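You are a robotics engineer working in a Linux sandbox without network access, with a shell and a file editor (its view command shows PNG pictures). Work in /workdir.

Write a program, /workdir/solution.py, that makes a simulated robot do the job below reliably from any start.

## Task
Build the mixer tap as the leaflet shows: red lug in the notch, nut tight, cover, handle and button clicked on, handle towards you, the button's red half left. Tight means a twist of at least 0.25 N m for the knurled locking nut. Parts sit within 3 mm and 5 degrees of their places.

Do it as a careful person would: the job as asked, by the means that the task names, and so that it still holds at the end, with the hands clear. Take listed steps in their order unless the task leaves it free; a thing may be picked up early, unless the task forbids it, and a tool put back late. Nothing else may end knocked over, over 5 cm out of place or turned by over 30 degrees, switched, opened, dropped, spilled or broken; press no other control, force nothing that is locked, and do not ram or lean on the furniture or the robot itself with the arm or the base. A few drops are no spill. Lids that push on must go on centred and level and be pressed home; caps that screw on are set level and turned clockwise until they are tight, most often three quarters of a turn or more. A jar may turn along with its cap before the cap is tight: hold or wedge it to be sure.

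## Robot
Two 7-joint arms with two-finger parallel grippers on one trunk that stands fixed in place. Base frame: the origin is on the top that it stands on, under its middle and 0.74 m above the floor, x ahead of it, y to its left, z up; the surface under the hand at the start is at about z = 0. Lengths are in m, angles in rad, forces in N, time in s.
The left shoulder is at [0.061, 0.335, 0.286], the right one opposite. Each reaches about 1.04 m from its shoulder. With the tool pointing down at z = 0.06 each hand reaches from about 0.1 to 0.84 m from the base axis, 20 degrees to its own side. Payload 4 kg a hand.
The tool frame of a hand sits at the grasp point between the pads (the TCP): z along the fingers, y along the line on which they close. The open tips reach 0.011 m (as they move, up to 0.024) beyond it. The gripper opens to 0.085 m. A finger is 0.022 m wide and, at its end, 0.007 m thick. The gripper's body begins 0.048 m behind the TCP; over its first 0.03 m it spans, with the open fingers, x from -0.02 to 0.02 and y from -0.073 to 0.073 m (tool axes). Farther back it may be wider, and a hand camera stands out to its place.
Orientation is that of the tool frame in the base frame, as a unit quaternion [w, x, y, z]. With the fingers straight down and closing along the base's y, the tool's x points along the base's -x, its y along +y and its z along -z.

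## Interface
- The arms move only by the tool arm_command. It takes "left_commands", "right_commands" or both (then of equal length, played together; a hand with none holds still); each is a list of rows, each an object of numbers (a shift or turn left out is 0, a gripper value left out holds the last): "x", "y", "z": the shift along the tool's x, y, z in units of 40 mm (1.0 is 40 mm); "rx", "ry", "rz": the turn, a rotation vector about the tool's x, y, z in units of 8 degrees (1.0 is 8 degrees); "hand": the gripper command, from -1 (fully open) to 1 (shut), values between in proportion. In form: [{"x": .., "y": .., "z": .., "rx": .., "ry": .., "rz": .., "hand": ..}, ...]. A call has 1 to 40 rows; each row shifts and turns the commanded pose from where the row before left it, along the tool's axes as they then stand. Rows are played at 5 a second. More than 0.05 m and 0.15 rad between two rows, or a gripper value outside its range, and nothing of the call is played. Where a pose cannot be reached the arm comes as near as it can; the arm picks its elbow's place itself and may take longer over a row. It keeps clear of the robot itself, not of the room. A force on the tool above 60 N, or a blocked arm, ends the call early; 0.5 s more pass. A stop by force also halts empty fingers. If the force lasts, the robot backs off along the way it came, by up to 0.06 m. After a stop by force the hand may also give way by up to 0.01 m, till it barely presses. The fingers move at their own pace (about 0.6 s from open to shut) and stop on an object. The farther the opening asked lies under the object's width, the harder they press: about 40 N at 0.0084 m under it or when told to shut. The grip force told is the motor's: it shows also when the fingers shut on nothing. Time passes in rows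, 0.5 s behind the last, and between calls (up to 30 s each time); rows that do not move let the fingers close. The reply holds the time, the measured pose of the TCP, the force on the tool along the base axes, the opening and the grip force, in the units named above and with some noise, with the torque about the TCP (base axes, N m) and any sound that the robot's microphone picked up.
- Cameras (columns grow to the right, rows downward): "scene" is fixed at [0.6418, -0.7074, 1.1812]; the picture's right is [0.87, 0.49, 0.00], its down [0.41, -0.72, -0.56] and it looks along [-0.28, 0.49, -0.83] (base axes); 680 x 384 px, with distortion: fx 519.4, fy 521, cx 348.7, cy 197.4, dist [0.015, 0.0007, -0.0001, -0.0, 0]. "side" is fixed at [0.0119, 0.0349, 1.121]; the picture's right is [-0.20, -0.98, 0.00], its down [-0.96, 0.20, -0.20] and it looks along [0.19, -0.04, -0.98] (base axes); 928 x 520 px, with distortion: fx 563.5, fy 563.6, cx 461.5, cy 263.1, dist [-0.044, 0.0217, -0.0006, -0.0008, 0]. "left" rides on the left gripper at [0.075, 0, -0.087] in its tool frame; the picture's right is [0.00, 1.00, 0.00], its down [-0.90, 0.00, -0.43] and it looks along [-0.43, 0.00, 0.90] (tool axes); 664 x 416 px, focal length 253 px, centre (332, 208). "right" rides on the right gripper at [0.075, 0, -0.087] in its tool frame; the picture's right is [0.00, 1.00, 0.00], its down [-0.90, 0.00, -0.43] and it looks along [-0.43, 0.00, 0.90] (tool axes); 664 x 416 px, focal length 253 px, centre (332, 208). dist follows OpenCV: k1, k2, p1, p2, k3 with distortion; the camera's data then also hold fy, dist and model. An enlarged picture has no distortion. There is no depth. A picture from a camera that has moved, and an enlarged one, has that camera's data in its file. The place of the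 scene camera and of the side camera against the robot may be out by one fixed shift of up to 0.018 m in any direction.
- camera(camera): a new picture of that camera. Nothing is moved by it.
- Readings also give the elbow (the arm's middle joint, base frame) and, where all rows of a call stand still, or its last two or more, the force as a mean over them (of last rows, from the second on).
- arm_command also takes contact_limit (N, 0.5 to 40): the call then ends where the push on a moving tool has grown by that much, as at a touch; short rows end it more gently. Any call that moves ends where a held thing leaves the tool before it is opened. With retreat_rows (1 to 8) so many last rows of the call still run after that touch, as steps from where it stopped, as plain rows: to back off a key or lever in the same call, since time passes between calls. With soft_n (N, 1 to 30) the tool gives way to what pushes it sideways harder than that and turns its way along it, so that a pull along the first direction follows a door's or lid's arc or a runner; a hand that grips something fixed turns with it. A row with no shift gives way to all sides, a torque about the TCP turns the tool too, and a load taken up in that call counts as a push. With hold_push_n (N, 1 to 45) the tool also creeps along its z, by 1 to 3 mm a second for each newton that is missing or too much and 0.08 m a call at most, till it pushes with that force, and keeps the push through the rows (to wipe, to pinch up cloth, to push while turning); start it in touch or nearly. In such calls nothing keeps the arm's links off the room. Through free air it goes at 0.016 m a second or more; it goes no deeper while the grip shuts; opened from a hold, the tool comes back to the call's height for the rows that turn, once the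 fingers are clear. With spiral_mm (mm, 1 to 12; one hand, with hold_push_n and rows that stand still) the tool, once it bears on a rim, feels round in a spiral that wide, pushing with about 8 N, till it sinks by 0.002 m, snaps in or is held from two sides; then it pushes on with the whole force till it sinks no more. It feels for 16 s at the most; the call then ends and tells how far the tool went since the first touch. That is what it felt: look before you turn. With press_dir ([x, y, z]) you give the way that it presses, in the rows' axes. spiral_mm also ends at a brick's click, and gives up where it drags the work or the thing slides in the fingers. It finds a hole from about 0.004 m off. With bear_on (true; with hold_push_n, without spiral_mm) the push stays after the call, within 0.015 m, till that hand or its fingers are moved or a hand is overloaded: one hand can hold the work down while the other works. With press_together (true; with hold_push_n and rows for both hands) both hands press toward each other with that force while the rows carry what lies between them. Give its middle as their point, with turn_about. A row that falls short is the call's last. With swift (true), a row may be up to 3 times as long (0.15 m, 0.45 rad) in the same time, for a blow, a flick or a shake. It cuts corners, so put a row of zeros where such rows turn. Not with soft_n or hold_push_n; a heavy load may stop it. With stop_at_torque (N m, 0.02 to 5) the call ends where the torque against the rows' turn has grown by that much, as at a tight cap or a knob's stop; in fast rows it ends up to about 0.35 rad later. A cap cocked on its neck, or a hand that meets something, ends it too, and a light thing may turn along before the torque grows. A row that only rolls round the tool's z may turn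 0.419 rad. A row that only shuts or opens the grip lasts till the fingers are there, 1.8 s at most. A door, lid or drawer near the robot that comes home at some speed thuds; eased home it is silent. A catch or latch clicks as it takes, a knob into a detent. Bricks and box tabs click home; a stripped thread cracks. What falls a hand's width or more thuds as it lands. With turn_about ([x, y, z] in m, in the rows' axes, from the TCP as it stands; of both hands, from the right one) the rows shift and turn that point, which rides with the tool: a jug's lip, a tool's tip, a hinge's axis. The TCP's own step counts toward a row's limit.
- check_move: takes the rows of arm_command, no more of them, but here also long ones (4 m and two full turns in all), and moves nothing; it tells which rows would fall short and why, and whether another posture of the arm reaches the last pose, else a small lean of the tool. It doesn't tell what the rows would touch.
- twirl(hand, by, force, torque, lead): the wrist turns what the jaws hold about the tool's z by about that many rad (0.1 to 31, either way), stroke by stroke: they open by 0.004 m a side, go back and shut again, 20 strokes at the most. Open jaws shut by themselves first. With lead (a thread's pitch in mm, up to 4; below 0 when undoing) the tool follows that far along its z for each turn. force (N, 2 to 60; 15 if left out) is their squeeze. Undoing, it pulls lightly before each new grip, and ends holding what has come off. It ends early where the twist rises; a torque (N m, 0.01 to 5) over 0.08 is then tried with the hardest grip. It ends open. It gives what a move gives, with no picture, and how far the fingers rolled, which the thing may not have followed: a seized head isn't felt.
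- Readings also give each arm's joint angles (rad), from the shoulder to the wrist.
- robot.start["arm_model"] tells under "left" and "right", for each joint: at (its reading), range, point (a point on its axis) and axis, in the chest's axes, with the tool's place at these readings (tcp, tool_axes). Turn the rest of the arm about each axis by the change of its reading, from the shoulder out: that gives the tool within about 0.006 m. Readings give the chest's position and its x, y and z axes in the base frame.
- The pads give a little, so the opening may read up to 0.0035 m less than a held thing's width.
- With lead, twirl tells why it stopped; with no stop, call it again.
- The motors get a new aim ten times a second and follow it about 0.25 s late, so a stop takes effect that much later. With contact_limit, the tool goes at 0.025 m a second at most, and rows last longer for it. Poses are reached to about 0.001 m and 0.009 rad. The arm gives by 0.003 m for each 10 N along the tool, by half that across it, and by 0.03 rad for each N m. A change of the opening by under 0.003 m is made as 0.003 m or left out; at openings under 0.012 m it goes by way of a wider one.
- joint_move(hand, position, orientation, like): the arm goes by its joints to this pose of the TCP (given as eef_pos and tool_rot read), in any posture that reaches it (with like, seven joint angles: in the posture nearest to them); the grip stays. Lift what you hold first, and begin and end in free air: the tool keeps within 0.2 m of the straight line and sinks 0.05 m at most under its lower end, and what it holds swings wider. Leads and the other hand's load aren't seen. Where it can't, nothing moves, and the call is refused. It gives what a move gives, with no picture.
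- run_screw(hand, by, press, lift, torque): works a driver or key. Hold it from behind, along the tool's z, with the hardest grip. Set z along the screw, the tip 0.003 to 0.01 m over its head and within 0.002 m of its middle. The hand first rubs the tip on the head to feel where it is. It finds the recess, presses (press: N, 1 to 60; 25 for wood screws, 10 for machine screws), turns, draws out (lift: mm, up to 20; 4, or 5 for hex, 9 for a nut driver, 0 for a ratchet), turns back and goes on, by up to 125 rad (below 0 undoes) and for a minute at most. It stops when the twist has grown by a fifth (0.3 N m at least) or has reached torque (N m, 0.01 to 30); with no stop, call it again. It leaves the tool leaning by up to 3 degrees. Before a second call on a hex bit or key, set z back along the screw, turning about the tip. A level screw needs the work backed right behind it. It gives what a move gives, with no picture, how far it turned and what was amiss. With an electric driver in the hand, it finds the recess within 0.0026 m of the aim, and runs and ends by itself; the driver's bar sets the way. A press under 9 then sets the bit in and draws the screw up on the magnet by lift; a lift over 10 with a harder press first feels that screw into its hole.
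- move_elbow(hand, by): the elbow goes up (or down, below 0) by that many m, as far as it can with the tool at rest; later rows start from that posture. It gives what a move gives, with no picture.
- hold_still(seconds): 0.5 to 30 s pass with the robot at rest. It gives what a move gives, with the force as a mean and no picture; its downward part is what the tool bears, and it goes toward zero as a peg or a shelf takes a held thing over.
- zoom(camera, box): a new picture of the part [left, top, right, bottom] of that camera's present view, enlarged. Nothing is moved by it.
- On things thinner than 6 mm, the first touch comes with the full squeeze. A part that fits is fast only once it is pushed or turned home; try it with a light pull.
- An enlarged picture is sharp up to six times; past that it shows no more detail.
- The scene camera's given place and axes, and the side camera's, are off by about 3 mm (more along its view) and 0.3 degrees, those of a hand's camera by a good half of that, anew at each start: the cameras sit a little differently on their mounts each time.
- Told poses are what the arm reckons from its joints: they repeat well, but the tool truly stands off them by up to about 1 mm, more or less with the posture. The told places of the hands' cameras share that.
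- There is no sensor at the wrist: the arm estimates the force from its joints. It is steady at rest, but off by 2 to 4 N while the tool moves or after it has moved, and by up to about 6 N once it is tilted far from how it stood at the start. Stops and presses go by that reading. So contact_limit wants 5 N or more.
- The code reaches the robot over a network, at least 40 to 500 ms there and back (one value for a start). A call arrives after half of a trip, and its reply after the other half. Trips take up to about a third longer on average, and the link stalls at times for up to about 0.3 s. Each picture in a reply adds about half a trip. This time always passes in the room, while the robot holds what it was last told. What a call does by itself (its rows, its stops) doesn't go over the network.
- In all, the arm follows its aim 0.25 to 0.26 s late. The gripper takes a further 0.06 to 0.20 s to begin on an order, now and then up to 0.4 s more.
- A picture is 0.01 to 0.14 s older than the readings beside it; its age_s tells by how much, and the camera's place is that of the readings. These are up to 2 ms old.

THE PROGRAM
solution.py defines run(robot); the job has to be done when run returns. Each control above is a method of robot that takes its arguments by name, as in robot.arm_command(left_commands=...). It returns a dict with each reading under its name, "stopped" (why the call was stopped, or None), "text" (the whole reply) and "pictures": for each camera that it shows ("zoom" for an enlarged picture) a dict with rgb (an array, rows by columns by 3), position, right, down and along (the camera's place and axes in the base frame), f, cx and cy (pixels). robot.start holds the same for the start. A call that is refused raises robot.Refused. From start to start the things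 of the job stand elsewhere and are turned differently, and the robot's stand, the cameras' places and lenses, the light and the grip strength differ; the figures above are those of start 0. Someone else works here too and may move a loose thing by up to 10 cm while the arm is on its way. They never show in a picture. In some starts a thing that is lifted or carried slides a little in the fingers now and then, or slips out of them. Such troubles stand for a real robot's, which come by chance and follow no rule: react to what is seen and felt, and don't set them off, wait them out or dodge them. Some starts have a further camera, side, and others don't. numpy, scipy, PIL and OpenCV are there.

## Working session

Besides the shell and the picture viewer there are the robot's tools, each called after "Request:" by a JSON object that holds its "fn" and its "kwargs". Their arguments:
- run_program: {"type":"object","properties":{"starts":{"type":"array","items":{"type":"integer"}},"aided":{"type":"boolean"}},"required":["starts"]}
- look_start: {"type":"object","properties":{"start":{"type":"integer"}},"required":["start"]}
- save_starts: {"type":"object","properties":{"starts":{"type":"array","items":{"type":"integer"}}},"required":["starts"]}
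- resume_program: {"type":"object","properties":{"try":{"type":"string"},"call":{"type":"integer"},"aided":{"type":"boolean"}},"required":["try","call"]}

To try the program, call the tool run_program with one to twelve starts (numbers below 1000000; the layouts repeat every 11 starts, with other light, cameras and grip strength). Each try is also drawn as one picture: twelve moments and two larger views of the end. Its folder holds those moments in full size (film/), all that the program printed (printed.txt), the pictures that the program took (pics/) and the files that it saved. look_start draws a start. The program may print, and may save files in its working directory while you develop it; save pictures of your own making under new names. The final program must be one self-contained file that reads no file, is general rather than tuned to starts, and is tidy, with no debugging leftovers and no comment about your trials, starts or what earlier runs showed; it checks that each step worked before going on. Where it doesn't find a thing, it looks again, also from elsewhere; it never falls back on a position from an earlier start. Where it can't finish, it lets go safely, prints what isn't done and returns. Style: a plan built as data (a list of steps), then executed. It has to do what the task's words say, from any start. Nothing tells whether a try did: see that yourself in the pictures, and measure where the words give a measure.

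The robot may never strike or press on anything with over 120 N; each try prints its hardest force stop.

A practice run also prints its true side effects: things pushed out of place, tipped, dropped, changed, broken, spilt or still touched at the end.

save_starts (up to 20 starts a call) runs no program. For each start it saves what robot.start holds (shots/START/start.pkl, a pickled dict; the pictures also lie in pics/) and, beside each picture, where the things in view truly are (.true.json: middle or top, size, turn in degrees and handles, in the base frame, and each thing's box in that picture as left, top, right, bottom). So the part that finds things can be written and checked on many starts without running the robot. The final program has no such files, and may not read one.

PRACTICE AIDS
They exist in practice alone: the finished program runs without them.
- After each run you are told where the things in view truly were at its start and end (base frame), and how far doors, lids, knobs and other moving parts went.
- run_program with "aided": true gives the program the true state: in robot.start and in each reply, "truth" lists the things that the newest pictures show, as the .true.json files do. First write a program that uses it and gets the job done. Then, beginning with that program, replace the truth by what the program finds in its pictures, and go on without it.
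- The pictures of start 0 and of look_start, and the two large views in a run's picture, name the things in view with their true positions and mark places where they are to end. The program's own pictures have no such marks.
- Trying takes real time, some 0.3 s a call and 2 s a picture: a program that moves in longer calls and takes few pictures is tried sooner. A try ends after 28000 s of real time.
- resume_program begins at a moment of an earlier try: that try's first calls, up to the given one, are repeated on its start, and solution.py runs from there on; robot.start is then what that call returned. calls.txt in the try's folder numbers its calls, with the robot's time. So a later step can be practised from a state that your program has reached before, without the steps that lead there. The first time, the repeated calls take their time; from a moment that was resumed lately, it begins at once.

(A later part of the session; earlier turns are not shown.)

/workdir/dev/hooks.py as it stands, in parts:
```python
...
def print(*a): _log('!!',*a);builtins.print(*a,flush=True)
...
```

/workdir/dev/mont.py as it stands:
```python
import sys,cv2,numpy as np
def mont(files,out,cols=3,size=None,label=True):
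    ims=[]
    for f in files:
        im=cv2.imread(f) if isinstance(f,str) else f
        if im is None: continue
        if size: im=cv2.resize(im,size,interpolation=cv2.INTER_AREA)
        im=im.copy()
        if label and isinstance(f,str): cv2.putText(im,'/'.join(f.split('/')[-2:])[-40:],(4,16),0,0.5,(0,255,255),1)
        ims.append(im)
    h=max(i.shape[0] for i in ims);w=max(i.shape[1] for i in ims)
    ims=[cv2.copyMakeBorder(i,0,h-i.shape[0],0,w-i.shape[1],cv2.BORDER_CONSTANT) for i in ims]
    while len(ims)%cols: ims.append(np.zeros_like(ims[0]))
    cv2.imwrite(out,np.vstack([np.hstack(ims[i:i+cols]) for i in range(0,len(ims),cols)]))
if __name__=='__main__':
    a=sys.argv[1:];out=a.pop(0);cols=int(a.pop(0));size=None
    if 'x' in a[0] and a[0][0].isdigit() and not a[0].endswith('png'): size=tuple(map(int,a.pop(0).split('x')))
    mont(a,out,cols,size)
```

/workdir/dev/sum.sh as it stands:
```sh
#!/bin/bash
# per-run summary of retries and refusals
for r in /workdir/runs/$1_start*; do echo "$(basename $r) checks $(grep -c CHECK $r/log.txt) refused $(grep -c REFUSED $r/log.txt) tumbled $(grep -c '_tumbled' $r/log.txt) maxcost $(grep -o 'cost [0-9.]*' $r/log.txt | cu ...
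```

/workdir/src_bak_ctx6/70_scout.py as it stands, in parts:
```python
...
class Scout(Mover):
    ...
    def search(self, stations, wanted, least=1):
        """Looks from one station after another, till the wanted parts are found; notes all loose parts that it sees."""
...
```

Request:
{"fn": "run_program", "kwargs": {"starts": [93,94,95,96,97,98,99,100,101]}}

```text
start 93: the program ran to its end; ended at 621 s after 377 calls; force stops 0; side effects: none; picture: runs/066_start93/film.png
truly, at the start (base frame, m): base gasket middle [0.225, 0.331, 0.016], turned -90.0 degrees; plinth ring middle [0.122, 0.163, 0.007], turned -150.0 degrees; slide ring middle [0.225, 0.245, 0.016], turned -90.0 degrees; swivel spout middle [0.088, -0.219, 0.025], turned -104.0 degrees; slide ring middle [0.225, 0.159, 0.016], turned -90.0 degrees; valve cartridge middle [0.473, 0.393, 0.036], turned 137.0 degrees; knurled locking nut middle [0.322, 0.16, 0.008], turned -77.0 degrees; dome cover middle [0.316, -0.38, 0.012], turned -51.0 degrees; tap handle middle [0.37, -0.1, 0.017], turned -78.0 degrees; hot and cold button middle [0.351, -0.183, 0.006], turned -51.0 degrees; mixer tap leaflet middle [0.564, 0.075, 0.133], turned -86.0 degrees; tap carton middle [0.63, 0.47, 0.035], turned -86.0 degrees; ring rest middle [0.225, 0.245, 0.007], turned -90.0 degrees
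truly, at the end (base frame, m): base gasket middle [0.254, 0.0, 0.032], turned -44.0 degrees; plinth ring middle [0.255, 0.0, 0.041], turned -164.0 degrees; slide ring middle [0.255, -0.001, 0.05], turned -73.0 degrees; swivel spout middle [0.177, 0.0, 0.086], turned -90.0 degrees; slide ring middle [0.254, 0.0, 0.105], turned -74.0 degrees; valve cartridge middle [0.254, 0.001, 0.116], turned -90.0 degrees; knurled locking nut middle [0.255, 0.0, 0.115], turned -128.0 degrees; dome cover middle [0.255, 0.0, 0.12], turned -34.0 degrees; tap handle middle [0.221, 0.001, 0.153], turned -90.0 degrees; hot and cold button middle [0.255, 0.001, 0.164], turned -90.0 degrees; mixer tap leaflet middle [0.564, 0.075, 0.133], turned -86.0 degrees; ring rest middle [0.223, 0.245, 0.007], turned -89.0 degrees; prop block middle [0.225, -0.323, 0.017], turned -90.0 degrees
The tap is built.

start 94: the program ran to its end; ended at 668 s after 368 calls; force stops 0; side effects: none; picture: runs/066_start94/film.png
truly, at the start (base frame, m): base gasket middle [0.169, 0.175, 0.016], turned -112.0 degrees; plinth ring middle [0.399, -0.036, 0.007], turned 57.0 degrees; slide ring middle [0.137, 0.095, 0.016], turned -112.0 degrees; swivel spout middle [0.177, -0.188, 0.036], turned 171.0 degrees; slide ring middle [0.105, 0.015, 0.016], turned -112.0 degrees; valve cartridge middle [0.025, 0.22, 0.036], turned 59.0 degrees; knurled locking nut middle [0.364, 0.297, 0.008], turned -145.0 degrees; dome cover middle [0.434, -0.34, 0.012], turned 90.0 degrees; tap handle middle [0.317, -0.245, 0.017], turned 87.0 degrees; hot and cold button middle [0.366, -0.141, 0.006], turned 46.0 degrees; mixer tap leaflet middle [0.588, 0.048, 0.133], turned -87.0 degrees;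 tap carton middle [0.63, 0.42, 0.035], turned -86.0 degrees
truly, at the end (base frame, m): base gasket middle [0.255, -0.051, 0.032], turned -46.0 degrees; plinth ring middle [0.254, -0.05, 0.041], turned 41.0 degrees; slide ring middle [0.256, -0.05, 0.049], turned -151.0 degrees; swivel spout middle [0.177, -0.05, 0.086], turned -90.0 degrees; slide ring middle [0.255, -0.05, 0.105], turned 179.0 degrees; valve cartridge middle [0.254, -0.05, 0.116], turned -91.0 degrees; knurled locking nut middle [0.255, -0.05, 0.115], turned -165.0 degrees; dome cover middle [0.255, -0.05, 0.12], turned -165.0 degrees; tap handle middle [0.221, -0.051, 0.153], turned -89.0 degrees; hot and cold button middle [0.255, -0.05, 0.164], turned -90.0 degrees; ring rest middle [0.137, 0.096, 0.007], turned -112.0 degrees; mixer tap leaflet middle [0.588, 0.048, 0.133], turned -87.0 degrees; prop block middle [0.225, -0.373, 0.017], turned -90.0 degrees
The tap is built.

start 95: the program ran to its end; ended at 923 s after 448 calls; force stops 0; side effects: none; picture: runs/066_start95/film.png
truly, at the start (base frame, m): base gasket middle [0.404, 0.308, 0.016], turned -118.0 degrees; plinth ring middle [0.132, 0.243, 0.007], turned 76.0 degrees; slide ring middle [0.364, 0.232, 0.016], turned -118.0 degrees; swivel spout middle [-0.072, 0.119, 0.025], turned -33.0 degrees; slide ring middle [0.324, 0.156, 0.016], turned -118.0 degrees; valve cartridge middle [0.446, 0.14, 0.036], turned 169.0 degrees; knurled locking nut middle [0.329, 0.354, 0.008], turned -90.0 degrees; dome cover middle [0.071, -0.191, 0.012], turned -142.0 degrees; tap handle middle [0.238, -0.029, 0.017], turned 165.0 degrees; hot and cold button middle [0.098, -0.09, 0.006], turned 118.0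 degrees; mixer tap leaflet middle [0.424, -0.089, 0.133], turned -136.0 degrees; ring rest middle [0.364, 0.232, 0.007], turned -118.0 degrees
truly, at the end (base frame, m): base gasket middle [0.18, 0.102, 0.032], turned 153.0 degrees; plinth ring middle [0.181, 0.102, 0.041], turned 45.0 degrees; slide ring middle [0.18, 0.102, 0.049], turned -133.0 degrees; swivel spout middle [0.125, 0.158, 0.086], turned -135.0 degrees; slide ring middle [0.18, 0.102, 0.105], turned -76.0 degrees; valve cartridge middle [0.179, 0.103, 0.116], turned -135.0 degrees; knurled locking nut middle [0.18, 0.102, 0.115], turned -163.0 degrees; dome cover middle [0.18, 0.102, 0.12], turned -16.0 degrees; tap handle middle [0.156, 0.126, 0.153], turned -136.0 degrees; hot and cold button middle [0.18, 0.102, 0.164], turned -135.0 degrees; ring rest middle [0.366, 0.232, 0.007], turned -119.0 degrees; mixer tap leaflet middle [0.424, -0.089, 0.133], turned -136.0 degrees; hose carton middle [0.12, -0.502, 0.025], turned -140.0 degrees; prop block middle [-0.069, -0.105, 0.017], turned -135.0 degrees
cartridge in, its red lug in the notch: the part slipped out of the fingers
The tap is built.

start 96: the program ran to its end; ended at 1704 s after 795 calls; force stops 0; side effects: none; picture: runs/066_start96/film.png
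truly, at the start (base frame, m): base gasket middle [0.214, 0.234, 0.016], turned -91.0 degrees; plinth ring middle [0.412, 0.079, 0.007], turned 0.0 degrees; slide ring middle [0.213, 0.148, 0.016], turned -91.0 degrees; swivel spout middle [0.082, -0.157, 0.025], turned -178.0 degrees; slide ring middle [0.212, 0.062, 0.016], turned -91.0 degrees; valve cartridge middle [0.294, 0.062, 0.036], turned 72.0 degrees; knurled locking nut middle [0.147, -0.017, 0.008], turned 103.0 degrees; dome cover middle [0.278, -0.322, 0.012], turned -118.0 degrees; tap handle middle [0.344, -0.195, 0.017], turned -155.0 degrees; hot and cold button middle [0.417, -0.357, 0.006], turned -107.0 degrees; mixer tap leaflet middle [0.588, -0.048, 0.133], turned -82.0 degrees; ring rest middle [0.213, 0.148, 0.007], turned -91.0 degrees; tap carton middle [0.63, 0.37, 0.035], turned -86.0 degrees
truly, at the end (base frame, m): plinth ring middle [0.255, -0.1, 0.041], turned 4.0 degrees; slide ring middle [0.256, -0.1, 0.05], turned -76.0 degrees; swivel spout middle [0.177, -0.101, 0.086], turned -90.0 degrees; slide ring middle [0.255, -0.099, 0.105], turned -115.0 degrees; valve cartridge middle [0.254, -0.101, 0.116], turned -90.0 degrees; knurled locking nut middle [0.255, -0.1, 0.115], turned 64.0 degrees; dome cover middle [0.255, -0.1, 0.12], turned -74.0 degrees; tap handle middle [0.221, -0.1, 0.153], turned -91.0 degrees; hot and cold button middle [0.255, -0.101, 0.164], turned -90.0 degrees; ring rest middle [0.214, 0.147, 0.007], turned -90.0 degrees; mixer tap leaflet middle [0.588, -0.048, 0.133], turned -82.0 degrees; prop block middle [0.225, -0.423, 0.017], turned -90.0 degrees
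gasket on the body: the part slipped out of the fingers
plinth ring on the gasket: the part slipped out of the fingers
plinth ring on the gasket: the plinth ring isn't in the fingers
plinth ring on the gasket: the plinth ring isn't to be seen on the tap
spout on: the part slipped out of the fingers
upper slide ring on: the part slipped out of the fingers
cartridge in, its red lug in the notch: the part slipped out of the fingers
cartridge in, its red lug in the notch: the part slipped out of the fingers
cartridge in, its red lug in the notch: the part slipped out of the fingers
The tap is built.

start 97: the program ran to its end; ended at 884 s after 460 calls; force stops 0; side effects: none; picture: runs/066_start97/film.png
truly, at the start (base frame, m): base gasket middle [0.17, 0.272, 0.016], turned -77.0 degrees; plinth ring middle [0.114, -0.091, 0.007], turned -124.0 degrees; slide ring middle [0.189, 0.188, 0.016], turned -77.0 degrees; swivel spout middle [0.222, -0.285, 0.025], turned 15.0 degrees; slide ring middle [0.208, 0.104, 0.016], turned -77.0 degrees; valve cartridge middle [0.107, 0.022, 0.036], turned -150.0 degrees; knurled locking nut middle [0.317, 0.183, 0.008], turned 71.0 degrees; dome cover middle [0.411, -0.333, 0.012], turned -119.0 degrees; tap handle middle [0.312, -0.291, 0.017], turned 2.0 degrees; hot and cold button middle [0.367, -0.241, 0.006], turned -15.0 degrees; mixer tap leaflet middle [0.503, -0.03, 0.133], turned -87.0 degrees; tap carton middle [0.63, 0.37, 0.035], turned -86.0 degrees; ring rest middle [0.189, 0.188, 0.007], turned -77.0 degrees
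truly, at the end (base frame, m): base gasket middle [0.256, -0.1, 0.032], turned -15.0 degrees; plinth ring middle [0.254, -0.1, 0.041], turned -135.0 degrees; slide ring middle [0.254, -0.1, 0.105], turned -127.0 degrees; swivel spout middle [0.177, -0.098, 0.086], turned -92.0 degrees; slide ring middle [0.255, -0.1, 0.049], turned -122.0 degrees; valve cartridge middle [0.254, -0.1, 0.116], turned -90.0 degrees; knurled locking nut middle [0.255, -0.1, 0.115], turned 51.0 degrees; dome cover middle [0.255, -0.1, 0.12], turned -29.0 degrees; tap handle middle [0.221, -0.1, 0.153], turned -90.0 degrees; hot and cold button middle [0.256, -0.1, 0.164], turned -92.0 degrees; mixer tap leaflet middle [0.503, -0.03, 0.133], turned -87.0 degrees; ring rest middle [0.191, 0.188, 0.007], turned -76.0 degrees; prop block middle [0.225, -0.423, 0.017], turned -90.0 degrees
gasket on the body: the part slipped out of the fingers
handle clicked on, towards the robot: the part slipped out of the fingers
The tap is built.

start 98: the program ran to its end; ended at 729 s after 449 calls; force stops 0; side effects: none; picture: runs/066_start98/film.png
truly, at the start (base frame, m): base gasket middle [0.255, 0.562, 0.016], turned -59.0 degrees; plinth ring middle [0.407, 0.288, 0.007], turned 74.0 degrees; slide ring middle [0.3, 0.489, 0.016], turned -59.0 degrees; swivel spout middle [0.195, 0.16, 0.036], turned 25.0 degrees; slide ring middle [0.345, 0.416, 0.016], turned -59.0 degrees; valve cartridge middle [0.074, 0.448, 0.036], turned -72.0 degrees; knurled locking nut middle [0.051, 0.224, 0.008], turned 114.0 degrees; dome cover middle [0.289, 0.01, 0.012], turned 171.0 degrees; tap handle middle [0.391, 0.168, 0.017], turned 129.0 degrees; hot and cold button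 middle [0.419, 0.073, 0.006], turned -150.0 degrees; ring rest middle [0.3, 0.489, 0.007], turned -59.0 degrees; mixer tap leaflet middle [0.566, 0.233, 0.133], turned -91.0 degrees; prop block middle [0.225, -0.123, 0.017], turned -90.0 degrees
truly, at the end (base frame, m): base gasket middle [0.256, 0.2, 0.032], turned 139.0 degrees; plinth ring middle [0.256, 0.2, 0.041], turned 61.0 degrees; slide ring middle [0.255, 0.201, 0.105], turned -42.0 degrees; swivel spout middle [0.177, 0.2, 0.086], turned -90.0 degrees; slide ring middle [0.255, 0.2, 0.049], turned -56.0 degrees; valve cartridge middle [0.254, 0.2, 0.116], turned -90.0 degrees; knurled locking nut middle [0.255, 0.2, 0.115], turned 35.0 degrees; dome cover middle [0.255, 0.2, 0.12], turned 125.0 degrees; tap handle middle [0.221, 0.201, 0.153], turned -91.0 degrees; hot and cold button middle [0.256, 0.2, 0.164], turned -90.0 degrees; mixer tap leaflet middle [0.566, 0.233, 0.133], turned -91.0 degrees; ring rest middle [0.296, 0.488, 0.007], turned -61.0 degrees; prop block middle [0.225, -0.123, 0.017], turned -90.0 degrees
The tap is built.

start 99: the program ran to its end; ended at 1016 s after 582 calls; force stops 0; side effects: none; picture: runs/066_start99/film.png
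truly, at the start (base frame, m): base gasket middle [0.299, 0.277, 0.016], turned -103.0 degrees; plinth ring middle [0.454, 0.182, 0.007], turned -124.0 degrees; slide ring middle [0.281, 0.193, 0.016], turned -103.0 degrees; swivel spout middle [0.135, -0.094, 0.025], turned 175.0 degrees; slide ring middle [0.262, 0.109, 0.016], turned -103.0 degrees; valve cartridge middle [0.385, -0.094, 0.036], turned 128.0 degrees; knurled locking nut middle [0.179, 0.221, 0.008], turned -7.0 degrees; dome cover middle [0.334, -0.371, 0.012], turned 140.0 degrees; tap handle middle [0.205, -0.274, 0.017], turned 72.0 degrees; hot and cold button middle [0.342, -0.294, 0.006], turned -140.0 degrees; ring rest middle [0.281, 0.193, 0.007], turned -103.0 degrees; mixer tap leaflet middle [0.596, -0.151, 0.133], turned -97.0 degrees; tap carton middle [0.63, 0.37, 0.035], turned -86.0 degrees
truly, at the end (base frame, m): base gasket middle [0.255, -0.1, 0.032], turned -38.0 degrees; plinth ring middle [0.255, -0.1, 0.041], turned 154.0 degrees; slide ring middle [0.256, -0.1, 0.049], turned -164.0 degrees; swivel spout middle [0.177, -0.101, 0.087], turned -90.0 degrees; slide ring middle [0.255, -0.1, 0.105], turned -78.0 degrees; valve cartridge middle [0.253, -0.101, 0.116], turned -89.0 degrees; knurled locking nut middle [0.255, -0.1, 0.115], turned -101.0 degrees; dome cover middle [0.255, -0.1, 0.12], turned -160.0 degrees; tap handle middle [0.22, -0.101, 0.153], turned -90.0 degrees; hot and cold button middle [0.255, -0.101, 0.164], turned -90.0 degrees; prop block middle [0.225, -0.423, 0.017], turned -90.0 degrees; mixer tap leaflet middle [0.596, -0.151, 0.133], turned -97.0 degrees; ring rest middle [0.279, 0.193, 0.007], turned -102.0 degrees
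gasket on the body: the gasket sits 80 mm high and 0 degrees round
gasket on the body: the gasket isn't to be seen on the tap
gasket on the body: the gasket isn't in the fingers
The tap is built.

start 100: the program ran to its end; ended at 666 s after 391 calls; force stops 0; side effects: none; picture: runs/066_start100/film.png
truly, at the start (base frame, m): base gasket middle [0.168, 0.331, 0.016], turned -85.0 degrees; plinth ring middle [0.076, 0.202, 0.007], turned -134.0 degrees; slide ring middle [0.175, 0.245, 0.016], turned -85.0 degrees; swivel spout middle [0.372, -0.063, 0.025], turned -178.0 degrees; slide ring middle [0.183, 0.16, 0.016], turned -85.0 degrees; valve cartridge middle [0.252, 0.268, 0.036], turned -156.0 degrees; knurled locking nut middle [0.305, 0.116, 0.008], turned -144.0 degrees; dome cover middle [0.296, -0.397, 0.012], turned -138.0 degrees; tap handle middle [0.18, -0.289, 0.017], turned 110.0 degrees; hot and cold button middle [0.416, -0.338, 0.006], turned -84.0 degrees; mixer tap leaflet middle [0.543, -0.056, 0.133], turned -98.0 degrees; tap carton middle [0.58, 0.42, 0.035], turned -86.0 degrees
truly, at the end (base frame, m): base gasket middle [0.205, -0.05, 0.032], turned -22.0 degrees; plinth ring middle [0.205, -0.049, 0.041], turned -119.0 degrees; slide ring middle [0.205, -0.05, 0.049], turned 5.0 degrees; swivel spout middle [0.127, -0.051, 0.086], turned -89.0 degrees; slide ring middle [0.204, -0.049, 0.105], turned -117.0 degrees; valve cartridge middle [0.204, -0.051, 0.116], turned -90.0 degrees; knurled locking nut middle [0.205, -0.05, 0.115], turned -132.0 degrees; dome cover middle [0.205, -0.05, 0.12], turned -62.0 degrees; tap handle middle [0.171, -0.051, 0.153], turned -90.0 degrees; hot and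 cold button middle [0.206, -0.051, 0.164], turned -89.0 degrees; mixer tap leaflet middle [0.543, -0.056, 0.133], turned -98.0 degrees; ring rest middle [0.176, 0.245, 0.007], turned -85.0 degrees; prop block middle [0.175, -0.373, 0.017], turned -90.0 degrees
The tap is built.

start 101: the program ran to its end; ended at 778 s after 417 calls; force stops 0; side effects: none; picture: runs/066_start101/film.png
truly, at the start (base frame, m): base gasket middle [0.238, 0.341, 0.016], turned -94.0 degrees; plinth ring middle [0.321, 0.293, 0.007], turned -143.0 degrees; slide ring middle [0.231, 0.255, 0.016], turned -94.0 degrees; swivel spout middle [0.105, -0.189, 0.025], turned -103.0 degrees; slide ring middle [0.225, 0.17, 0.016], turned -94.0 degrees; valve cartridge middle [0.136, -0.012, 0.036], turned -70.0 degrees; knurled locking nut middle [0.013, 0.151, 0.008], turned -5.0 degrees; dome cover middle [0.329, -0.289, 0.012], turned 167.0 degrees; tap handle middle [0.337, -0.177, 0.017], turned 97.0 degrees; hot and cold button middle [0.4, -0.307, 0.006], turned 163.0 degrees; mixer tap leaflet middle [0.518, 0.094, 0.133], turned -85.0 degrees; tap carton middle [0.63, 0.47, 0.035], turned -86.0 degrees; ring rest middle [0.231, 0.255, 0.007], turned -94.0 degrees
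truly, at the end (base frame, m): base gasket middle [0.255, 0.0, 0.032], turned -60.0 degrees; plinth ring middle [0.254, 0.0, 0.041], turned -109.0 degrees; slide ring middle [0.256, 0.0, 0.049], turned -79.0 degrees; swivel spout middle [0.177, 0.0, 0.086], turned -90.0 degrees; slide ring middle [0.254, 0.0, 0.105], turned 162.0 degrees; valve cartridge middle [0.253, 0.001, 0.116], turned -90.0 degrees; knurled locking nut middle [0.255, 0.0, 0.115], turned -37.0 degrees; dome cover middle [0.255, 0.0, 0.12], turned -148.0 degrees; tap handle middle [0.22, 0.0, 0.153], turned -89.0 degrees; hot and cold button middle [0.255, 0.001, 0.164], turned -90.0 degrees; mixer tap leaflet middle [0.518, 0.094, 0.133], turned -85.0 degrees; ring rest middle [0.23, 0.255, 0.007], turned -93.0 degrees; prop block middle [0.225, -0.323, 0.017], turned -90.0 degrees
The tap is built.
```

```bash
cd /workdir; dev/sum.sh 066; sed -n '/=== 3/,/=== 4/p' runs/066_start99/log.txt | grep -vE "lying" | cut -c1-170 | head -120
```

```text
066_start100 checks 0 refused 0 tumbled 0 maxcost 2.33 maxF 4
066_start101 checks 0 refused 0 tumbled 0 maxcost 2.19 maxF 4
066_start93 checks 0 refused 0 tumbled 0 maxcost 2.21 maxF 3
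066_start94 checks 0 refused 0 tumbled 0 maxcost 2.12 maxF 5
066_start95 checks 0 refused 0 tumbled 2 maxcost 2.16 maxF 4
066_start96 checks 4 refused 0 tumbled 10 maxcost 4.09 maxF 5
066_start97 checks 0 refused 0 tumbled 2 maxcost 2.17 maxF 6
066_start98 checks 0 refused 0 tumbled 1 maxcost 3.08 maxF 5
066_start99 checks 0 refused 0 tumbled 3 maxcost 4.21 maxF 5
=== 3 gasket on the body (call 69, t 88, real 142)
   #70 t89 r arm_c2  p[ 257.7 -102.4  290. ] F[ 0.4 -0.5 -1. ] w85.1 
   #71 t92 l joint0  p[ 30.4 163.2 369.7] F[ 0.8 -0.4  0.2] w85.1 
   #73 t95 r joint0  p[321.2 241.4 289.5] F[-1.6  0.3 -0.3] w85.1 
  take right cost 2.19 yaw 93 lean 24 swivel -0.00
   #75 t97 r arm_c1 [0.61] p[321.8 241.7 289.8] F[-0.5 -0.1 -1. ] w15.9 
   #76 t98 r arm_c6  p[321.4 241.9 104.9] F[-1.9 -0.1 -1.1] w15.9 
   #78 t100 r arm_c4  p[324.9 269.9  47.1] F[-1.1  0.2 -1.6] w15.9 
    f013_still_gasket q 0.70 d [ 0.   0.1 -0.2]
   #80 t102 r arm_c6 {'contact_limit': 6} p[325.  271.9  40.2] F[-1.  -0.2  0.4] w15.9 stopped in row 6 (right hand): TOUCH
   #81 t103 r arm_c1 [1.0] p[324.8 271.9  40.1] F[-0.8 -0.4 -0.4] w5.9 
   #82 t105 r arm_c5  p[324.5 272.3  75.3] F[-0.7  0.2 -1.6] w5.9 
   #84 t109 r arm_c18  p[274.6 -86.2 202.6] F[-1.   1.3 -1.4] w5.9 
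  carried, tcp z 0.202 yaw 135 lean 24
   #85 t110 r arm_c2  p[274.5 -85.8 162. ] F[-1.  -0.4 -0.9] w5.9 
    f014_gripped_gasket q 0.55 xyz [ 257.94 -104.14  136.81] head 122.0 z [3.9 3.7] | d [ 4.6 -4.9  1.7] 5.7deg
   #87 t112 r arm_c1  p[270.  -83.  150.2] F[-1.  -0.2 -1. ] w5.9 
   #88 t113 r arm_c1  p[269.1 -84.1 150.3] F[-1.3  0.4 -1.3] w5.9 
   #89 t114 r arm_c1  p[270.4 -84.7 150.2] F[-1.2 -1.  -2. ] w5.9 
    f015_gripped_gasket q 0.56 xyz [ 255.01 -100.6   122.36] head 120.0 z [-0.2 -0.1] | d [-0.1  0.2 -0.4] 0.2deg
   #91 t116 r arm_c1  p[269.7 -84.2 150.3] F[-0.5 -0.9 -2.7] w5.9 
   #92 t117 r arm_c1  p[269.8 -84.  151.6] F[-1.6  0.8 -1.6] w5.9 
   #93 t118 r arm_c1  p[270.6 -84.7 150.4] F[-1.7 -0.6 -0.9] w5.9 
   #94 t120 r arm_c8 {'contact_limit': 6} p[269.9 -83.6 144.7] F[-0.3 -1.8  1.9] w5.9 
  lower to 115.0 -> 117.3
   #95 t120 r arm_c1  p[268.  -82.5 145.8] F[-0.1  0.9 -0.9] w5.9 
   #96 t121 r arm_c1 [0.61] p[268.2 -82.5 145.9] F[ 0.   0.9 -0.9] w16.6 
   #97 t122 r arm_c1  p[268.7 -81.8 168.7] F[-2.  -0.1 -1.2] w16.6 
   #98 t124 r arm_c1 [-1.0] p[267.9 -82.3 168.7] F[-0.9  0.  -1.5] w85.1 
    f016_seated_gasket q 0.81 xyz [253.82 -98.74 110.75] head -175.8 z [-19.2  21. ] | d [-1.6  1.9 81. ] 29.7deg
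  inspect gasket 81.0 mm 0.0 deg
   #100 t126 r arm_c5  p[268.3 -82.  291. ] F[-2.  -0.4 -2.1] w85.1 
   #102 t133 r joint0  p[ 255.3 -100.5  290.3] F[-0.7 -0.1 -1.5] w85.1 
  take right cost 0.24 yaw 42 lean 0 swivel -0.00
   #104 t135 r arm_c1 [1.0] p[ 255.3 -100.6  290.2] F[-0.7 -0.1 -1.5] w0.0 
   #105 t136 r arm_c4  p[ 254.9 -100.5  161.8] F[-1.   0.3  0.1] w0.0 
   #106 t137 r arm_c1  p[ 254.8 -100.3  142.5] F[-1.6 -0.1 -1.4] w0.0 
   #107 t138 r arm_c1  p[ 255.8 -101.2  142.6] F[-0.9 -0.2 -0.6] w0.0 
   #108 t139 r arm_c1 [0.39] p[ 254.6 -100.5  142.5] F[-4.   2.3 -2.7] w25.9 
   #109 t140 r arm_c1  p[ 255.5 -100.9  168.3] F[-0.7 -0.7 -0.7] w25.9 
   #110 t141 r arm_c1 [-1.0] p[ 255.8 -100.9  168. ] F[-0.6 -0.7 -0.8] w85.1 
    f017_seated_gasket q 0.84 xyz [ 255.17 -100.39  109.87] head -177.6 z [-19.3  11.9] | d [-0.3  0.3 80.1] 23.3deg
  inspect gasket 80.1 mm 0.0 deg
   #112 t144 r arm_c5  p[ 255.1 -101.6  290.1] F[-1.2 -0.9 -1.5] w85.1 
   #114 t146 r joint0  p[ 255.3 -101.6  289.6] F[ 0.1  0.  -0.7] w85.1 
  take right cost 0.08 yaw 15 lean 0 swivel -0.00
   #116 t148 r arm_c1 [-0.06] p[ 255.3 -101.6  289.6] F[ 0.1  0.1 -0.8] w45.1 
   #117 t149 r arm_c4  p[ 254.8 -101.1  171.7] F[-0.3 -0.6  0.1] w45.1 
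   #118 t150 r arm_c1  p[ 255.1 -100.8  152.3] F[-0.2  0.9  0.3] w45.1 
   #119 t153 r arm_c40 {'contact_limit': 15} p[ 255.7 -101.9  135.9] F[ 1.1 -1.5 -3.5] w45.5 stopped in row 14 (right hand): TOUCH
   #120 t155 r arm_c2  p[ 255.4 -101.   169.3] F[-1.2  1.  -0.3] w45.1 
   #121 t156 r arm_c1 [-1.0] p[ 255.4 -101.   169.3] F[-1.2  1.  -0.4] w85.1 
    f018_seated_gasket q 0.84 xyz [ 254.17 -100.15  109.69] head -176.0 z [-23.5  15. ] | d [-1.3  0.5 79.9] 29.2deg
  inspect gasket 79.9 mm 0.0 deg
   #123 t159 r arm_c5  p[ 255.2 -101.9  291.7] F[-0.9  1.   0.1] w85.1 
   #125 t162 r joint0  p[ 255.2 -100.3  289.8] F[-0.4 -0.4 -1. ] w85.1 
  take right cost 0.06 yaw -45 lean 0 swivel -0.00
   #127 t163 r arm_c1 [-1.0] p[ 255.3 -100.4  289.8] F[-0.5 -0.5 -1. ] w85.1 
   #128 t164 r arm_c3  p[ 255.4 -101.2  197.8] F[-0.5 -0.3 -0.5] w85.1 
   #129 t165 r arm_c1  p[ 255.7 -100.6  178.8] F[-1.5  1.5 -0.4] w85.1 
    f019_seated_gasket q 0.86 xyz [254.47 -99.97 109.35] head -176.1 z [-23.6  15. ] | d [-1.   0.7 79.6] 29.2deg
  inspect gasket 79.6 mm 0.0 deg
!! gasket on the body: the gasket sits 80 mm high and 0 degrees round
    f020_seated_gasket q 0.85 xyz [254.39 -99.98 109.12] head -176.1 z [-23.6  15. ] | d [-1.   0.7 79.4] 29.2deg
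  inspect gasket 79.4 mm 0.0 deg
   #132 t169 r arm_c5  p[ 255.2 -101.5  290.4] F[-0.5 -0.8 -2. ] w85.1 
   #134 t175 r joint0  p[ 255.3 -101.   290.1] F[ 0.1  0.4 -1.4] w85.1 
  take right cost 0.22 yaw 57 lean 0 swivel -0.00
   #136 t176 r arm_c1 [1.0] p[ 255.3 -101.   290. ] F[ 0.1  0.4 -1.4] w0.0 
   #137 t178 r arm_c4  p[ 255.4 -100.4  163.1] F[-0.9  0.4 -0.5] w0.0 
   #138 t179 r arm_c1  p[ 255.1 -100.8  142.9] F[-0.9  0.7 -1.1] w0.0 
   #139 t180 r arm_c1 [0.39] p[ 254.7 -100.3  142.6] F[-2.8  1.6 -1.6] w25.9 
   #140 t181 r arm_c2  p[ 255.1 -100.6  167.9] F[-0.5  0.1 -0.9] w25.9 
   #141 t182 r arm_c1 [-1.0] p[ 255.5 -100.8  168.1] F[-0.1 -0.4 -0.8] w85.1 
    f021_seated_gasket q 0.64 xyz [ 253.63 -102.61  106.61] head -175.9 z [-20.2  19.5] | d [-1.8 -2.  76.9] 29.3deg
  inspect gasket 76.9 mm 0.0 deg
   #143 t185 r arm_c5  p[ 255.4 -101.2  290.3] F[-0.6  0.9 -1.3] w85.1 
   #145 t186 r joint0  p[ 255.6 -101.2  289.8] F[-1.5  1.1 -0.8] w85.1 
  take right cost 0.08 yaw 45 lean 0 swivel -0.00
   #147 t188 r arm_c1 [-0.06] p[ 255.6 -101.2  289.8] F[-1.5  1.1 -0.7] w45.1 
   #148 t189 r arm_c4  p[ 254.9 -100.9  171.1] F[ 0.   1.  -0.2] w45.1 
   #149 t190 r arm_c1  p[ 255.5 -100.6  151.3] F[ 0.  -0.2 -0.4] w45.1 
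   #150 t196 r arm_c40 {'contact_limit': 15} p[254.9 -99.3 120.3] F[ 0.  -0.3  2.4] w45.5 stopped in row 27 (right hand): TOUCH
   #151 t197 r arm_c2  p[ 254.8 -101.   167.7] F[-0.1 -0.4 -0.4] w45.1 
   #152 t198 r arm_c1 [-1.0] p[ 255.  -100.9  167.6] F[-0.1 -0.2 -0.4] w85.1 
    f022_seated_gasket q 0.28 xyz [ 254.54 -100.72   98.38] head -179.7 z [-8.7  2.5] | d [-0.9 -0.1 68.6] 9.1deg
   #154 t201 r arm_c5  p[254.5 -99.4 289.9] F[-0.3  0.5 -1.3] w85.1 
   #156 t205 r joint0  p[ 255.3 -100.2  290. ] F[-0.2 -0.4 -0.9] w85.1 
  take right cost 0.06 yaw -15 lean 0 swivel -0.00
   #158 t206 r arm_c1 [-1.0] p[ 255.2 -100.2  290. ] F[-0.3 -0.4 -0.9] w85.1 
   #159 t207 r arm_c3  p[ 255.5 -100.8  198.7] F[-0.3  0.  -1.2] w85.1 
   #160 t208 r arm_c1  p[ 255.5 -100.7  178.8] F[-1.3 -0.2  0.1] w85.1 
    f023_seated_gasket q 0.23 xyz [ 255.5  -101.66  111.03] head -178.4 z [-12.   12.6] | d [ 0.1 -1.  81.3] 17.7deg
   #162 t211 r arm_c5  p[ 255.2 -101.   290.8] F[-0.4  1.5 -0.3] w85.1 
   #164 t215 r joint0  p[ 255.9 -100.6  290. ] F[-0.3  0.3  0.5] w85.1 
  take right cost 0.06 yaw -75 lean 0 swivel -0.00
   #166 t216 r arm_c1 [-1.0] p[ 255.9 -100.6  289.9] F[-0.3  0.3  0.5] w85.1 
   #167 t217 r arm_c3  p[ 255.  -100.8  199.3] F[-0.2 -0.4  1.1] w85.1 
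   #168 t217 r arm_c1  p[ 255.2 -100.3  178.2] F[-0.3  0.2 -0.6] w85.1 
    f024_seated_gasket q 0.31 xyz [ 254.85 -102.07  106.51] head -176.5 z [-13.3  24.7] | d [-0.6 -1.4 76.8] 29.3deg
!! gasket on the body: the gasket isn't to be seen on the tap
   #170 t220 r arm_c5  p[ 255.4 -101.2  290.1] F[ 0.9 -0.4 -0.9] w85.1 
   #172 t224 r joint0  p[ 254.4 -101.1  359.8] F[ 0.   0.6 -0.7] w85.1 
  take right cost 0.06 yaw -22 lean 0 swivel -0.00
  odd spots [[206.0, -105.0], [229.0, -51.0]]
   #182 t244 r joint0  p[ 206.  -105.1  289.6] F[0.  0.9 0.2] w85.1 
  take right cost -0.94 yaw -175 lean 0 swivel -0.00
   #184 t245 r arm_c3  p[ 205.6 -105.4  190.2] F[ 0.3 -0.6  0.1] w85.1 
   #186 t248 r arm_c13  p[ 205.5 -105.1  190.2] F[ 0.3 -0.5 -1.1] w85.1 
   #188 t251 r arm_c13  p[ 205.5 -105.3  190.2] F[-0.3  0.3 -1.1] w85.1 
    f025_tumbled_gasket q 0.00 spot [ 206. -105.    0.] xyz [243. -81.  26.] tilt 70 35s
  examine 0.00 askew
   #190 t283 r arm_c4  p[ 205.3 -105.1  289.9] F[-0.1 -0.5 -0.8] w85.1 
   #192 t293 r joint0  p[228.7 -50.6 290. ] F[-1.6 -1.1 -0.9] w85.1 
  take right cost -0.90 yaw -160 lean 0 swivel -0.00
   #194 t294 r arm_c3  p[228.6 -50.7 190.1] F[-1.2 -0.5 -0.5] w85.1 
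   #196 t298 r arm_c13  p[228.7 -50.4 190. ] F[ 0.  -0.1 -0.8] w85.1 
   #198 t301 r arm_c13  p[228.7 -50.5 190.2] F[-1.5 -0.8  0.2] w85.1 
    f026_tumbled_gasket q 0.08 spot [229. -51.   0.] xyz [259. -24.  49.] tilt 96 34s
  examine 0.00 askew
```

```bash
cd /workdir; python3 dev/mont.py my/m.png 3 runs/066_start99/f01[4-8]_*.jpg runs/066_start99/f02[1-4]_*.jpg; sed -n '/=== 3/,/=== 4/p' runs/066_start99/log.txt | grep -vE "lying|joint0|arm_c[0-9]*  p" | cut -c1-170 | tail -28
```

```text
  examine 0.00 askew
  take right cost -1.62 yaw -175 lean 0 swivel -0.00
    f027_tumbled_gasket q 0.81 spot [ 255. -101.   83.] xyz [253. -99. 110.] tilt 37 35s
  supported True
  examine 0.81 askew
  take right cost 4.21 yaw 69 lean 37 swivel -0.00
   #215 t390 r arm_c1 [0.61] p[229.4 -67.8 289.6] F[ 0.1 -0.1 -0.8] w16.3 
   #218 t395 r arm_c11 {'contact_limit': 6} p[260.1 -97.8 148.2] F[-1.1  0.6  0.2] w16.3 
   #219 t397 r arm_c4 {'contact_limit': 6} p[259.8 -98.6 141.2] F[-0.7  0.6 -0.6] w16.3 
   #221 t399 r arm_c1 [1.0] p[259.7 -98.2 144.9] F[-0.7  1.1  0.1] w0.0 
!! gasket on the body: the gasket isn't in the fingers
   #222 t400 r arm_c1 [0.61] p[259.7 -98.2 144.9] F[-0.7  1.   0.1] w16.6 
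   #224 t402 r arm_c1 [-1.0] p[259.8 -98.3 168.1] F[0.2 0.5 0. ] w85.1 
    f034_seated_gasket q 0.59 xyz [ 256.4  -102.37  107.69] head -176.0 z [-21.3  20.4] | d [ 1.  -1.7 77.9] 31.0deg
  inspect gasket 77.9 mm 0.0 deg
  take right cost 0.14 yaw 46 lean 0 swivel -0.00
   #230 t408 r arm_c1 [1.0] p[ 255.4 -100.6  290.4] F[-1.5  1.4 -0.9] w0.0 
   #233 t411 r arm_c1 [0.39] p[254.9 -99.9 142.7] F[-1.7  2.6 -2.1] w25.9 
   #235 t414 r arm_c1 [-1.0] p[ 255.4 -100.3  167.6] F[-0.5  1.1 -1.4] w85.1 
    f035_seated_gasket q 0.82 xyz [ 255.21 -100.84  110.06] head -178.2 z [-9.6 16.9] | d [-0.2 -0.2 80.3] 19.9deg
  inspect gasket 80.3 mm 0.0 deg
  take right cost 0.09 yaw 45 lean 0 swivel -0.00
   #241 t419 r arm_c1 [-0.06] p[ 254.9 -100.5  290.5] F[-1.   0.4 -2. ] w45.1 
   #244 t430 r arm_c40 {'contact_limit': 15} p[ 255.1 -101.1   90.1] F[-1.2  0.5  0.6] w45.1 
   #246 t432 r arm_c1 [-1.0] p[ 255.2 -100.7  168.3] F[-1.3 -0.1 -0.7] w85.1 
    f036_seated_gasket q 0.83 xyz [ 255.39 -101.01   29.34] head 180.0 z [-0.1 -0.2] | d [-0.  -0.4 -0.4] 0.3deg
  inspect gasket -0.4 mm 0.0 deg
=== 4 plinth ring on the gasket (call 247, t 432, real 449)
```

View /workdir/my/m.png

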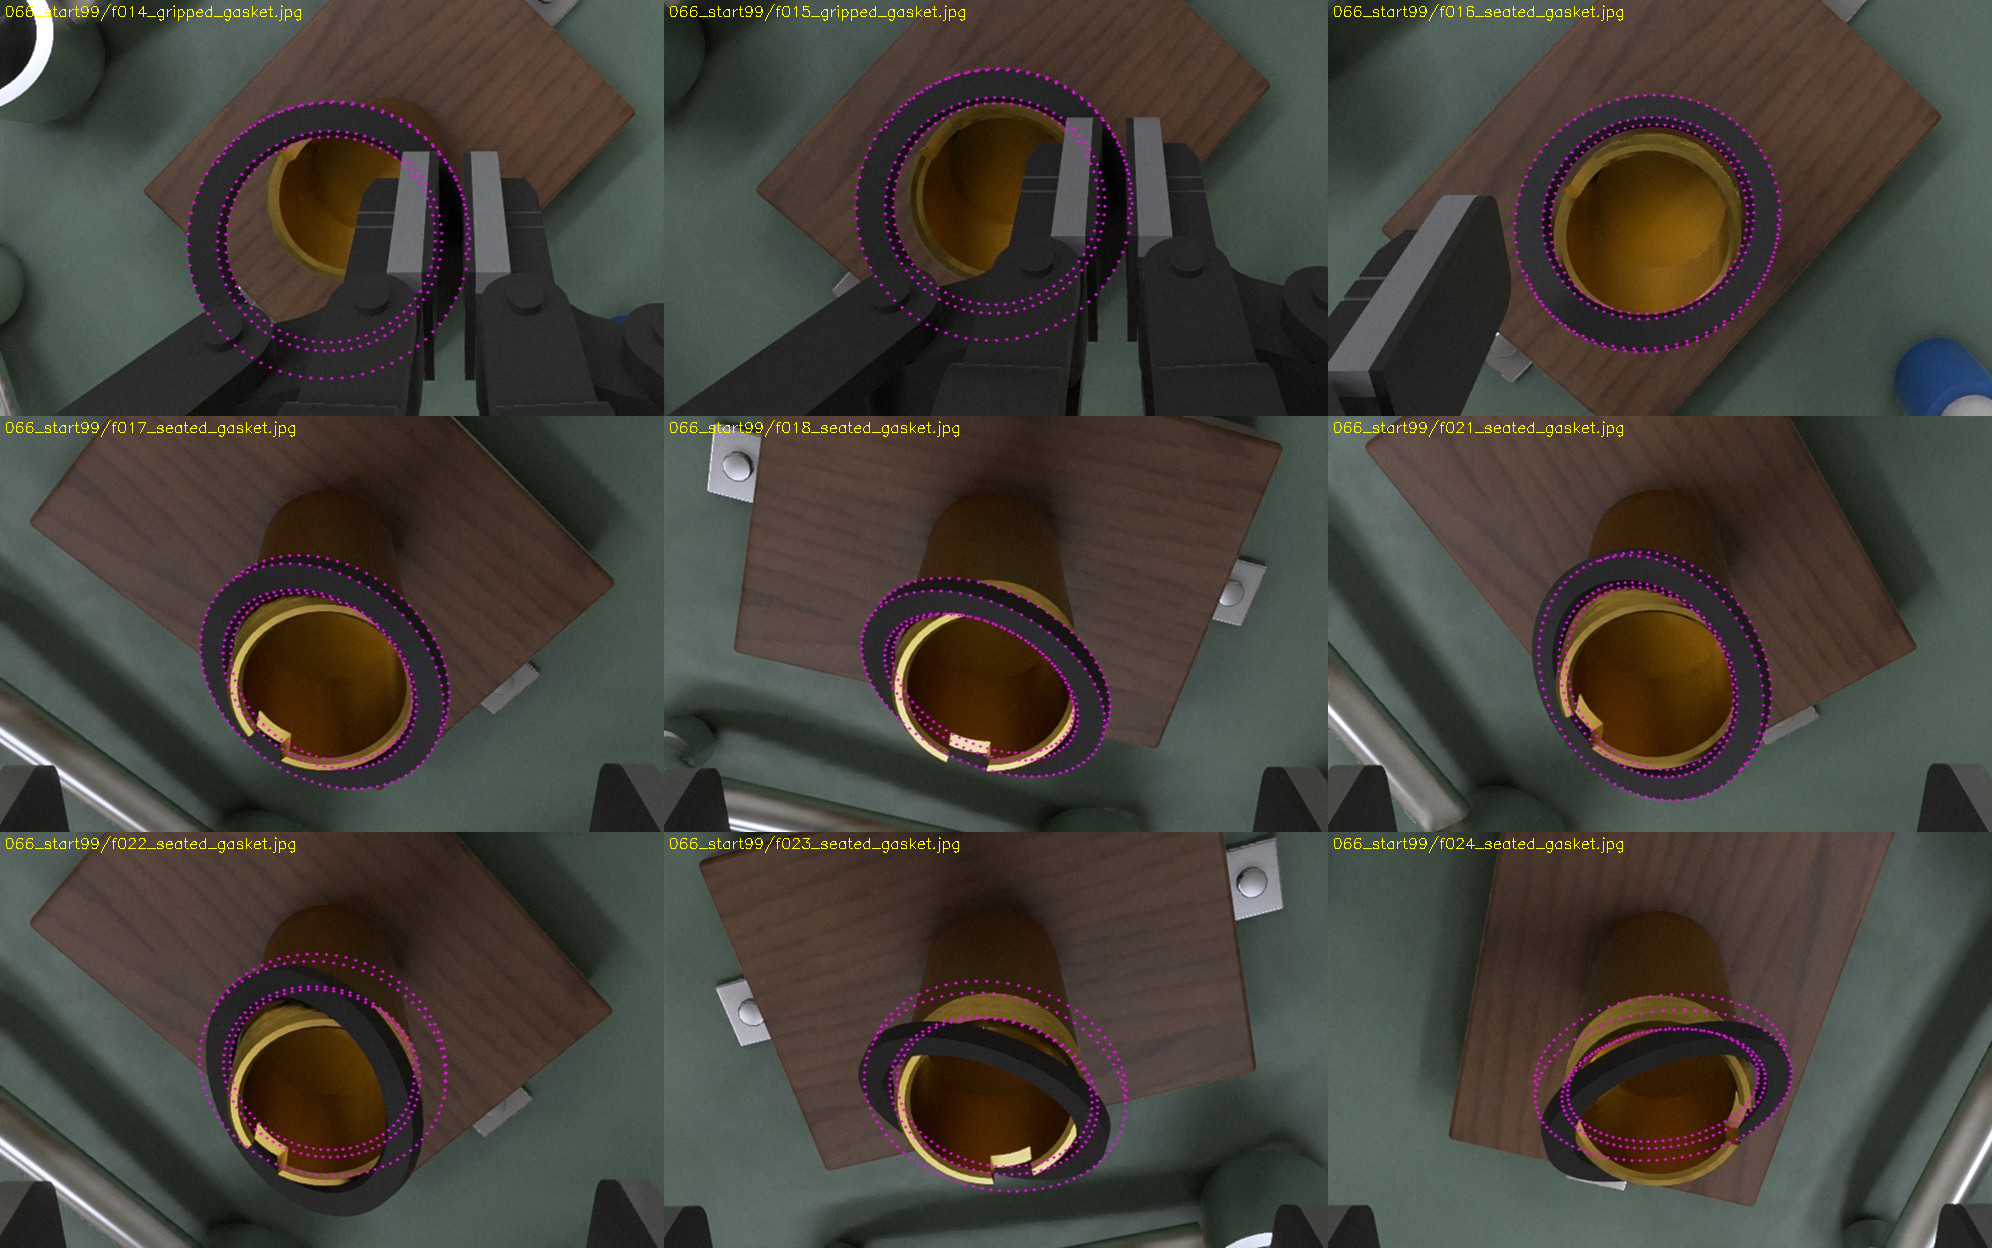

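```bash
cd /workdir; cat > dev/k1.py <<'E'
import glob,re,numpy as np,sys
def P(l): return np.array([float(x) for x in re.search(r' p\[([^]]*)\]',l).group(1).split()])
rows=[]
for f in sorted(glob.glob('runs/%s_*/log.txt'%(sys.argv[1] if len(sys.argv)>1 else '0[5-9]*'))):
    L=open(f).read().split('\n')
    for i,l in enumerate(L):
        if l.startswith('  lower to 115.0'):
            try:
                g=[x for x in L[:i] if '_gripped_' in x][-1]
                if 'gasket' not in g: continue
                s=next(x for x in L[i:i+8] if '_seated_gasket' in x)
            except (StopIteration,IndexError): continue
            pre,a,b,c=P(L[i-2]) if ' p[' in L[i-2] else np.zeros(3),P(L[i-1]),P(L[i+1]),P(L[i+2])
            z=re.search(r'z \[([^]]*)\] \| d \[([^]]*)\]',s);zz=[float(x) for x in z.group(1).split()];d=[float(x) for x in z.group(2).split()]
            rows.append((d[2],f[5:-8],l.split()[-1],'TOUCH' in L[i-1],np.round((a-pre)[:2],1),np.round(b-a,1),np.round(c-b,1),zz))
rows.sort(key=lambda r:r[0])
print(len(rows))
for r in rows:
    if r[0]>5: print(*r)
ok=[r for r in rows if r[0]<=5];print('ok',len(ok),'shift',np.round(np.percentile([np.hypot(*r[5][:2]) for r in ok],[25,50,75,90,100]),1))
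E
python3 dev/k1.py
```

```text
80
10.8 061_start27 115.9 False [0.3 0. ] [-0.1 -0.2  0.7] [0.1 0.  0.1] [-0.1, -0.1]
11.0 058_start73 117.9 True [ 0.  -0.3] [-0.2 -0.1  0.8] [0. 0. 0.] [-8.5, 9.6]
11.9 066_start97 117.7 True [0.5 0. ] [-0.1  0.   0.9] [ 0.   0.  -0.1] [-0.1, 0.1]
12.6 061_start11 116.6 True [-0.5 -0.9] [ 0.2 -0.2  1.1] [ 0.   0.1 -0.1] [-0.2, -0.1]
39.9 055_start14 117.5 True [ 0.5 -0.3] [-0.1 -0.1  1.3] [0. 0. 0.] [-8.3, 7.3]
41.5 063_start82 116.7 True [0.1 0. ] [0.2 0.  0.9] [0.  0.1 0. ] [-9.3, -11.7]
41.9 061_start23 117.1 True [ 0.3 -0.5] [ 0.1 -0.2  1.1] [0.1 0.  0. ] [7.4, -10.6]
42.0 063_start78 117.7 True [ 0.2 -0.1] [-0.1 -0.1  1. ] [ 0.1  0.  -0.1] [-5.2, -12.0]
42.1 057_start58 120.0 True [ 0.5 -0.4] [-0.1  0.2  1.2] [ 0.1  0.  -0.1] [-7.7, 0.9]
42.1 066_start101 116.9 True [-0.3 -0.8] [0. 0. 1.] [ 0.1  0.1 -0.1] [-10.6, -10.3]
42.2 057_start60 117.5 True [ 0.2 -0.3] [-0.2 -0.2  0.9] [0. 0. 0.] [-12.4, -8.8]
42.7 064_start90 117.7 True [0.9 0.1] [-0.1 -0.1  1.1] [ 0.   0.  -0.1] [1.6, -12.8]
42.8 058_start68 118.2 True [-0.5  0. ] [0.4 0.  1.1] [0.1 0.  0. ] [6.7, 4.8]
43.4 056_start7 119.2 True [0.4 0.7] [ 0.  -0.2  1.2] [ 0.   0.1 -0.1] [6.2, 6.0]
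76.4 064_start89 117.0 False [1.7 1.1] [1.4 0.6 2. ] [-0.7  0.4 -0.1] [6.5, 4.8]
78.2 060_start2 117.5 True [-1.2 -0.6] [1.5 0.7 1.3] [-0.7 -0.3 -0.4] [-3.5, -16.8]
78.9 054_start4 122.8 True [ 0.  -0.2] [0.2 0.1 1. ] [0. 0. 0.] [1.6, -13.4]
78.9 058_start70 117.9 True [0.2 0.3] [-0.1  0.   1.3] [ 0.   0.  -0.1] [7.5, -14.1]
79.3 066_start96 116.6 True [ 0.1 -1.2] [ 0.1 -0.1  1.1] [0.1 0.  0. ] [7.9, -13.5]
79.5 064_start91 116.1 True [-0.3 -0.5] [0.9 1.2 1.1] [-0.7 -1.1 -0.3] [-14.9, -1.2]
79.6 054_start3 116.9 False [ 0.1 -0.3] [-0.8 -0.1  2. ] [0.1 0.1 0.1] [-8.0, -12.0]
79.7 055_start7 118.1 True [0.6 0. ] [ 0.  -0.2  0.5] [-0.3  0.2 -0.4] [11.9, 8.6]
79.9 061_start19 117.3 False [-0.1 -0.3] [-0.9  0.9  0.6] [0. 0. 0.] [-11.7, 18.7]
80.0 055_start8 116.9 False [-0.3  0. ] [ 0.1 -1.3  1.8] [-0.3  0.   0. ] [-11.0, -21.7]
80.1 055_start12 121.1 True [0.5 0.4] [ 0.1 -0.3  1. ] [0.1 0.1 0. ] [13.7, -13.3]
80.3 058_start74 117.8 False [-1.5  0.1] [-1.6 -0.5  1.1] [ 0.   0.  -0.1] [-28.4, -6.9]
80.5 057_start59 116.7 False [0.2 0.3] [-0.1 -0.1  1.1] [ 0.2 -0.3  0. ] [9.4, -15.3]
80.5 060_start10 116.9 True [-1.9  0.7] [-0.3 -0.1  1.3] [0.1 0.  0. ] [-16.4, 9.3]
80.8 065_start10 117.3 True [-1.9  0.4] [0. 0. 1.] [ 0.1 -0.1  0. ] [-12.7, 16.6]
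81.0 066_start99 117.3 False [-0.7  1.1] [-1.9  1.1  1.1] [0.2 0.  0.1] [-19.2, 21.0]
ok 50 shift [0.1 0.2 0.3 0.5 1.4]
```

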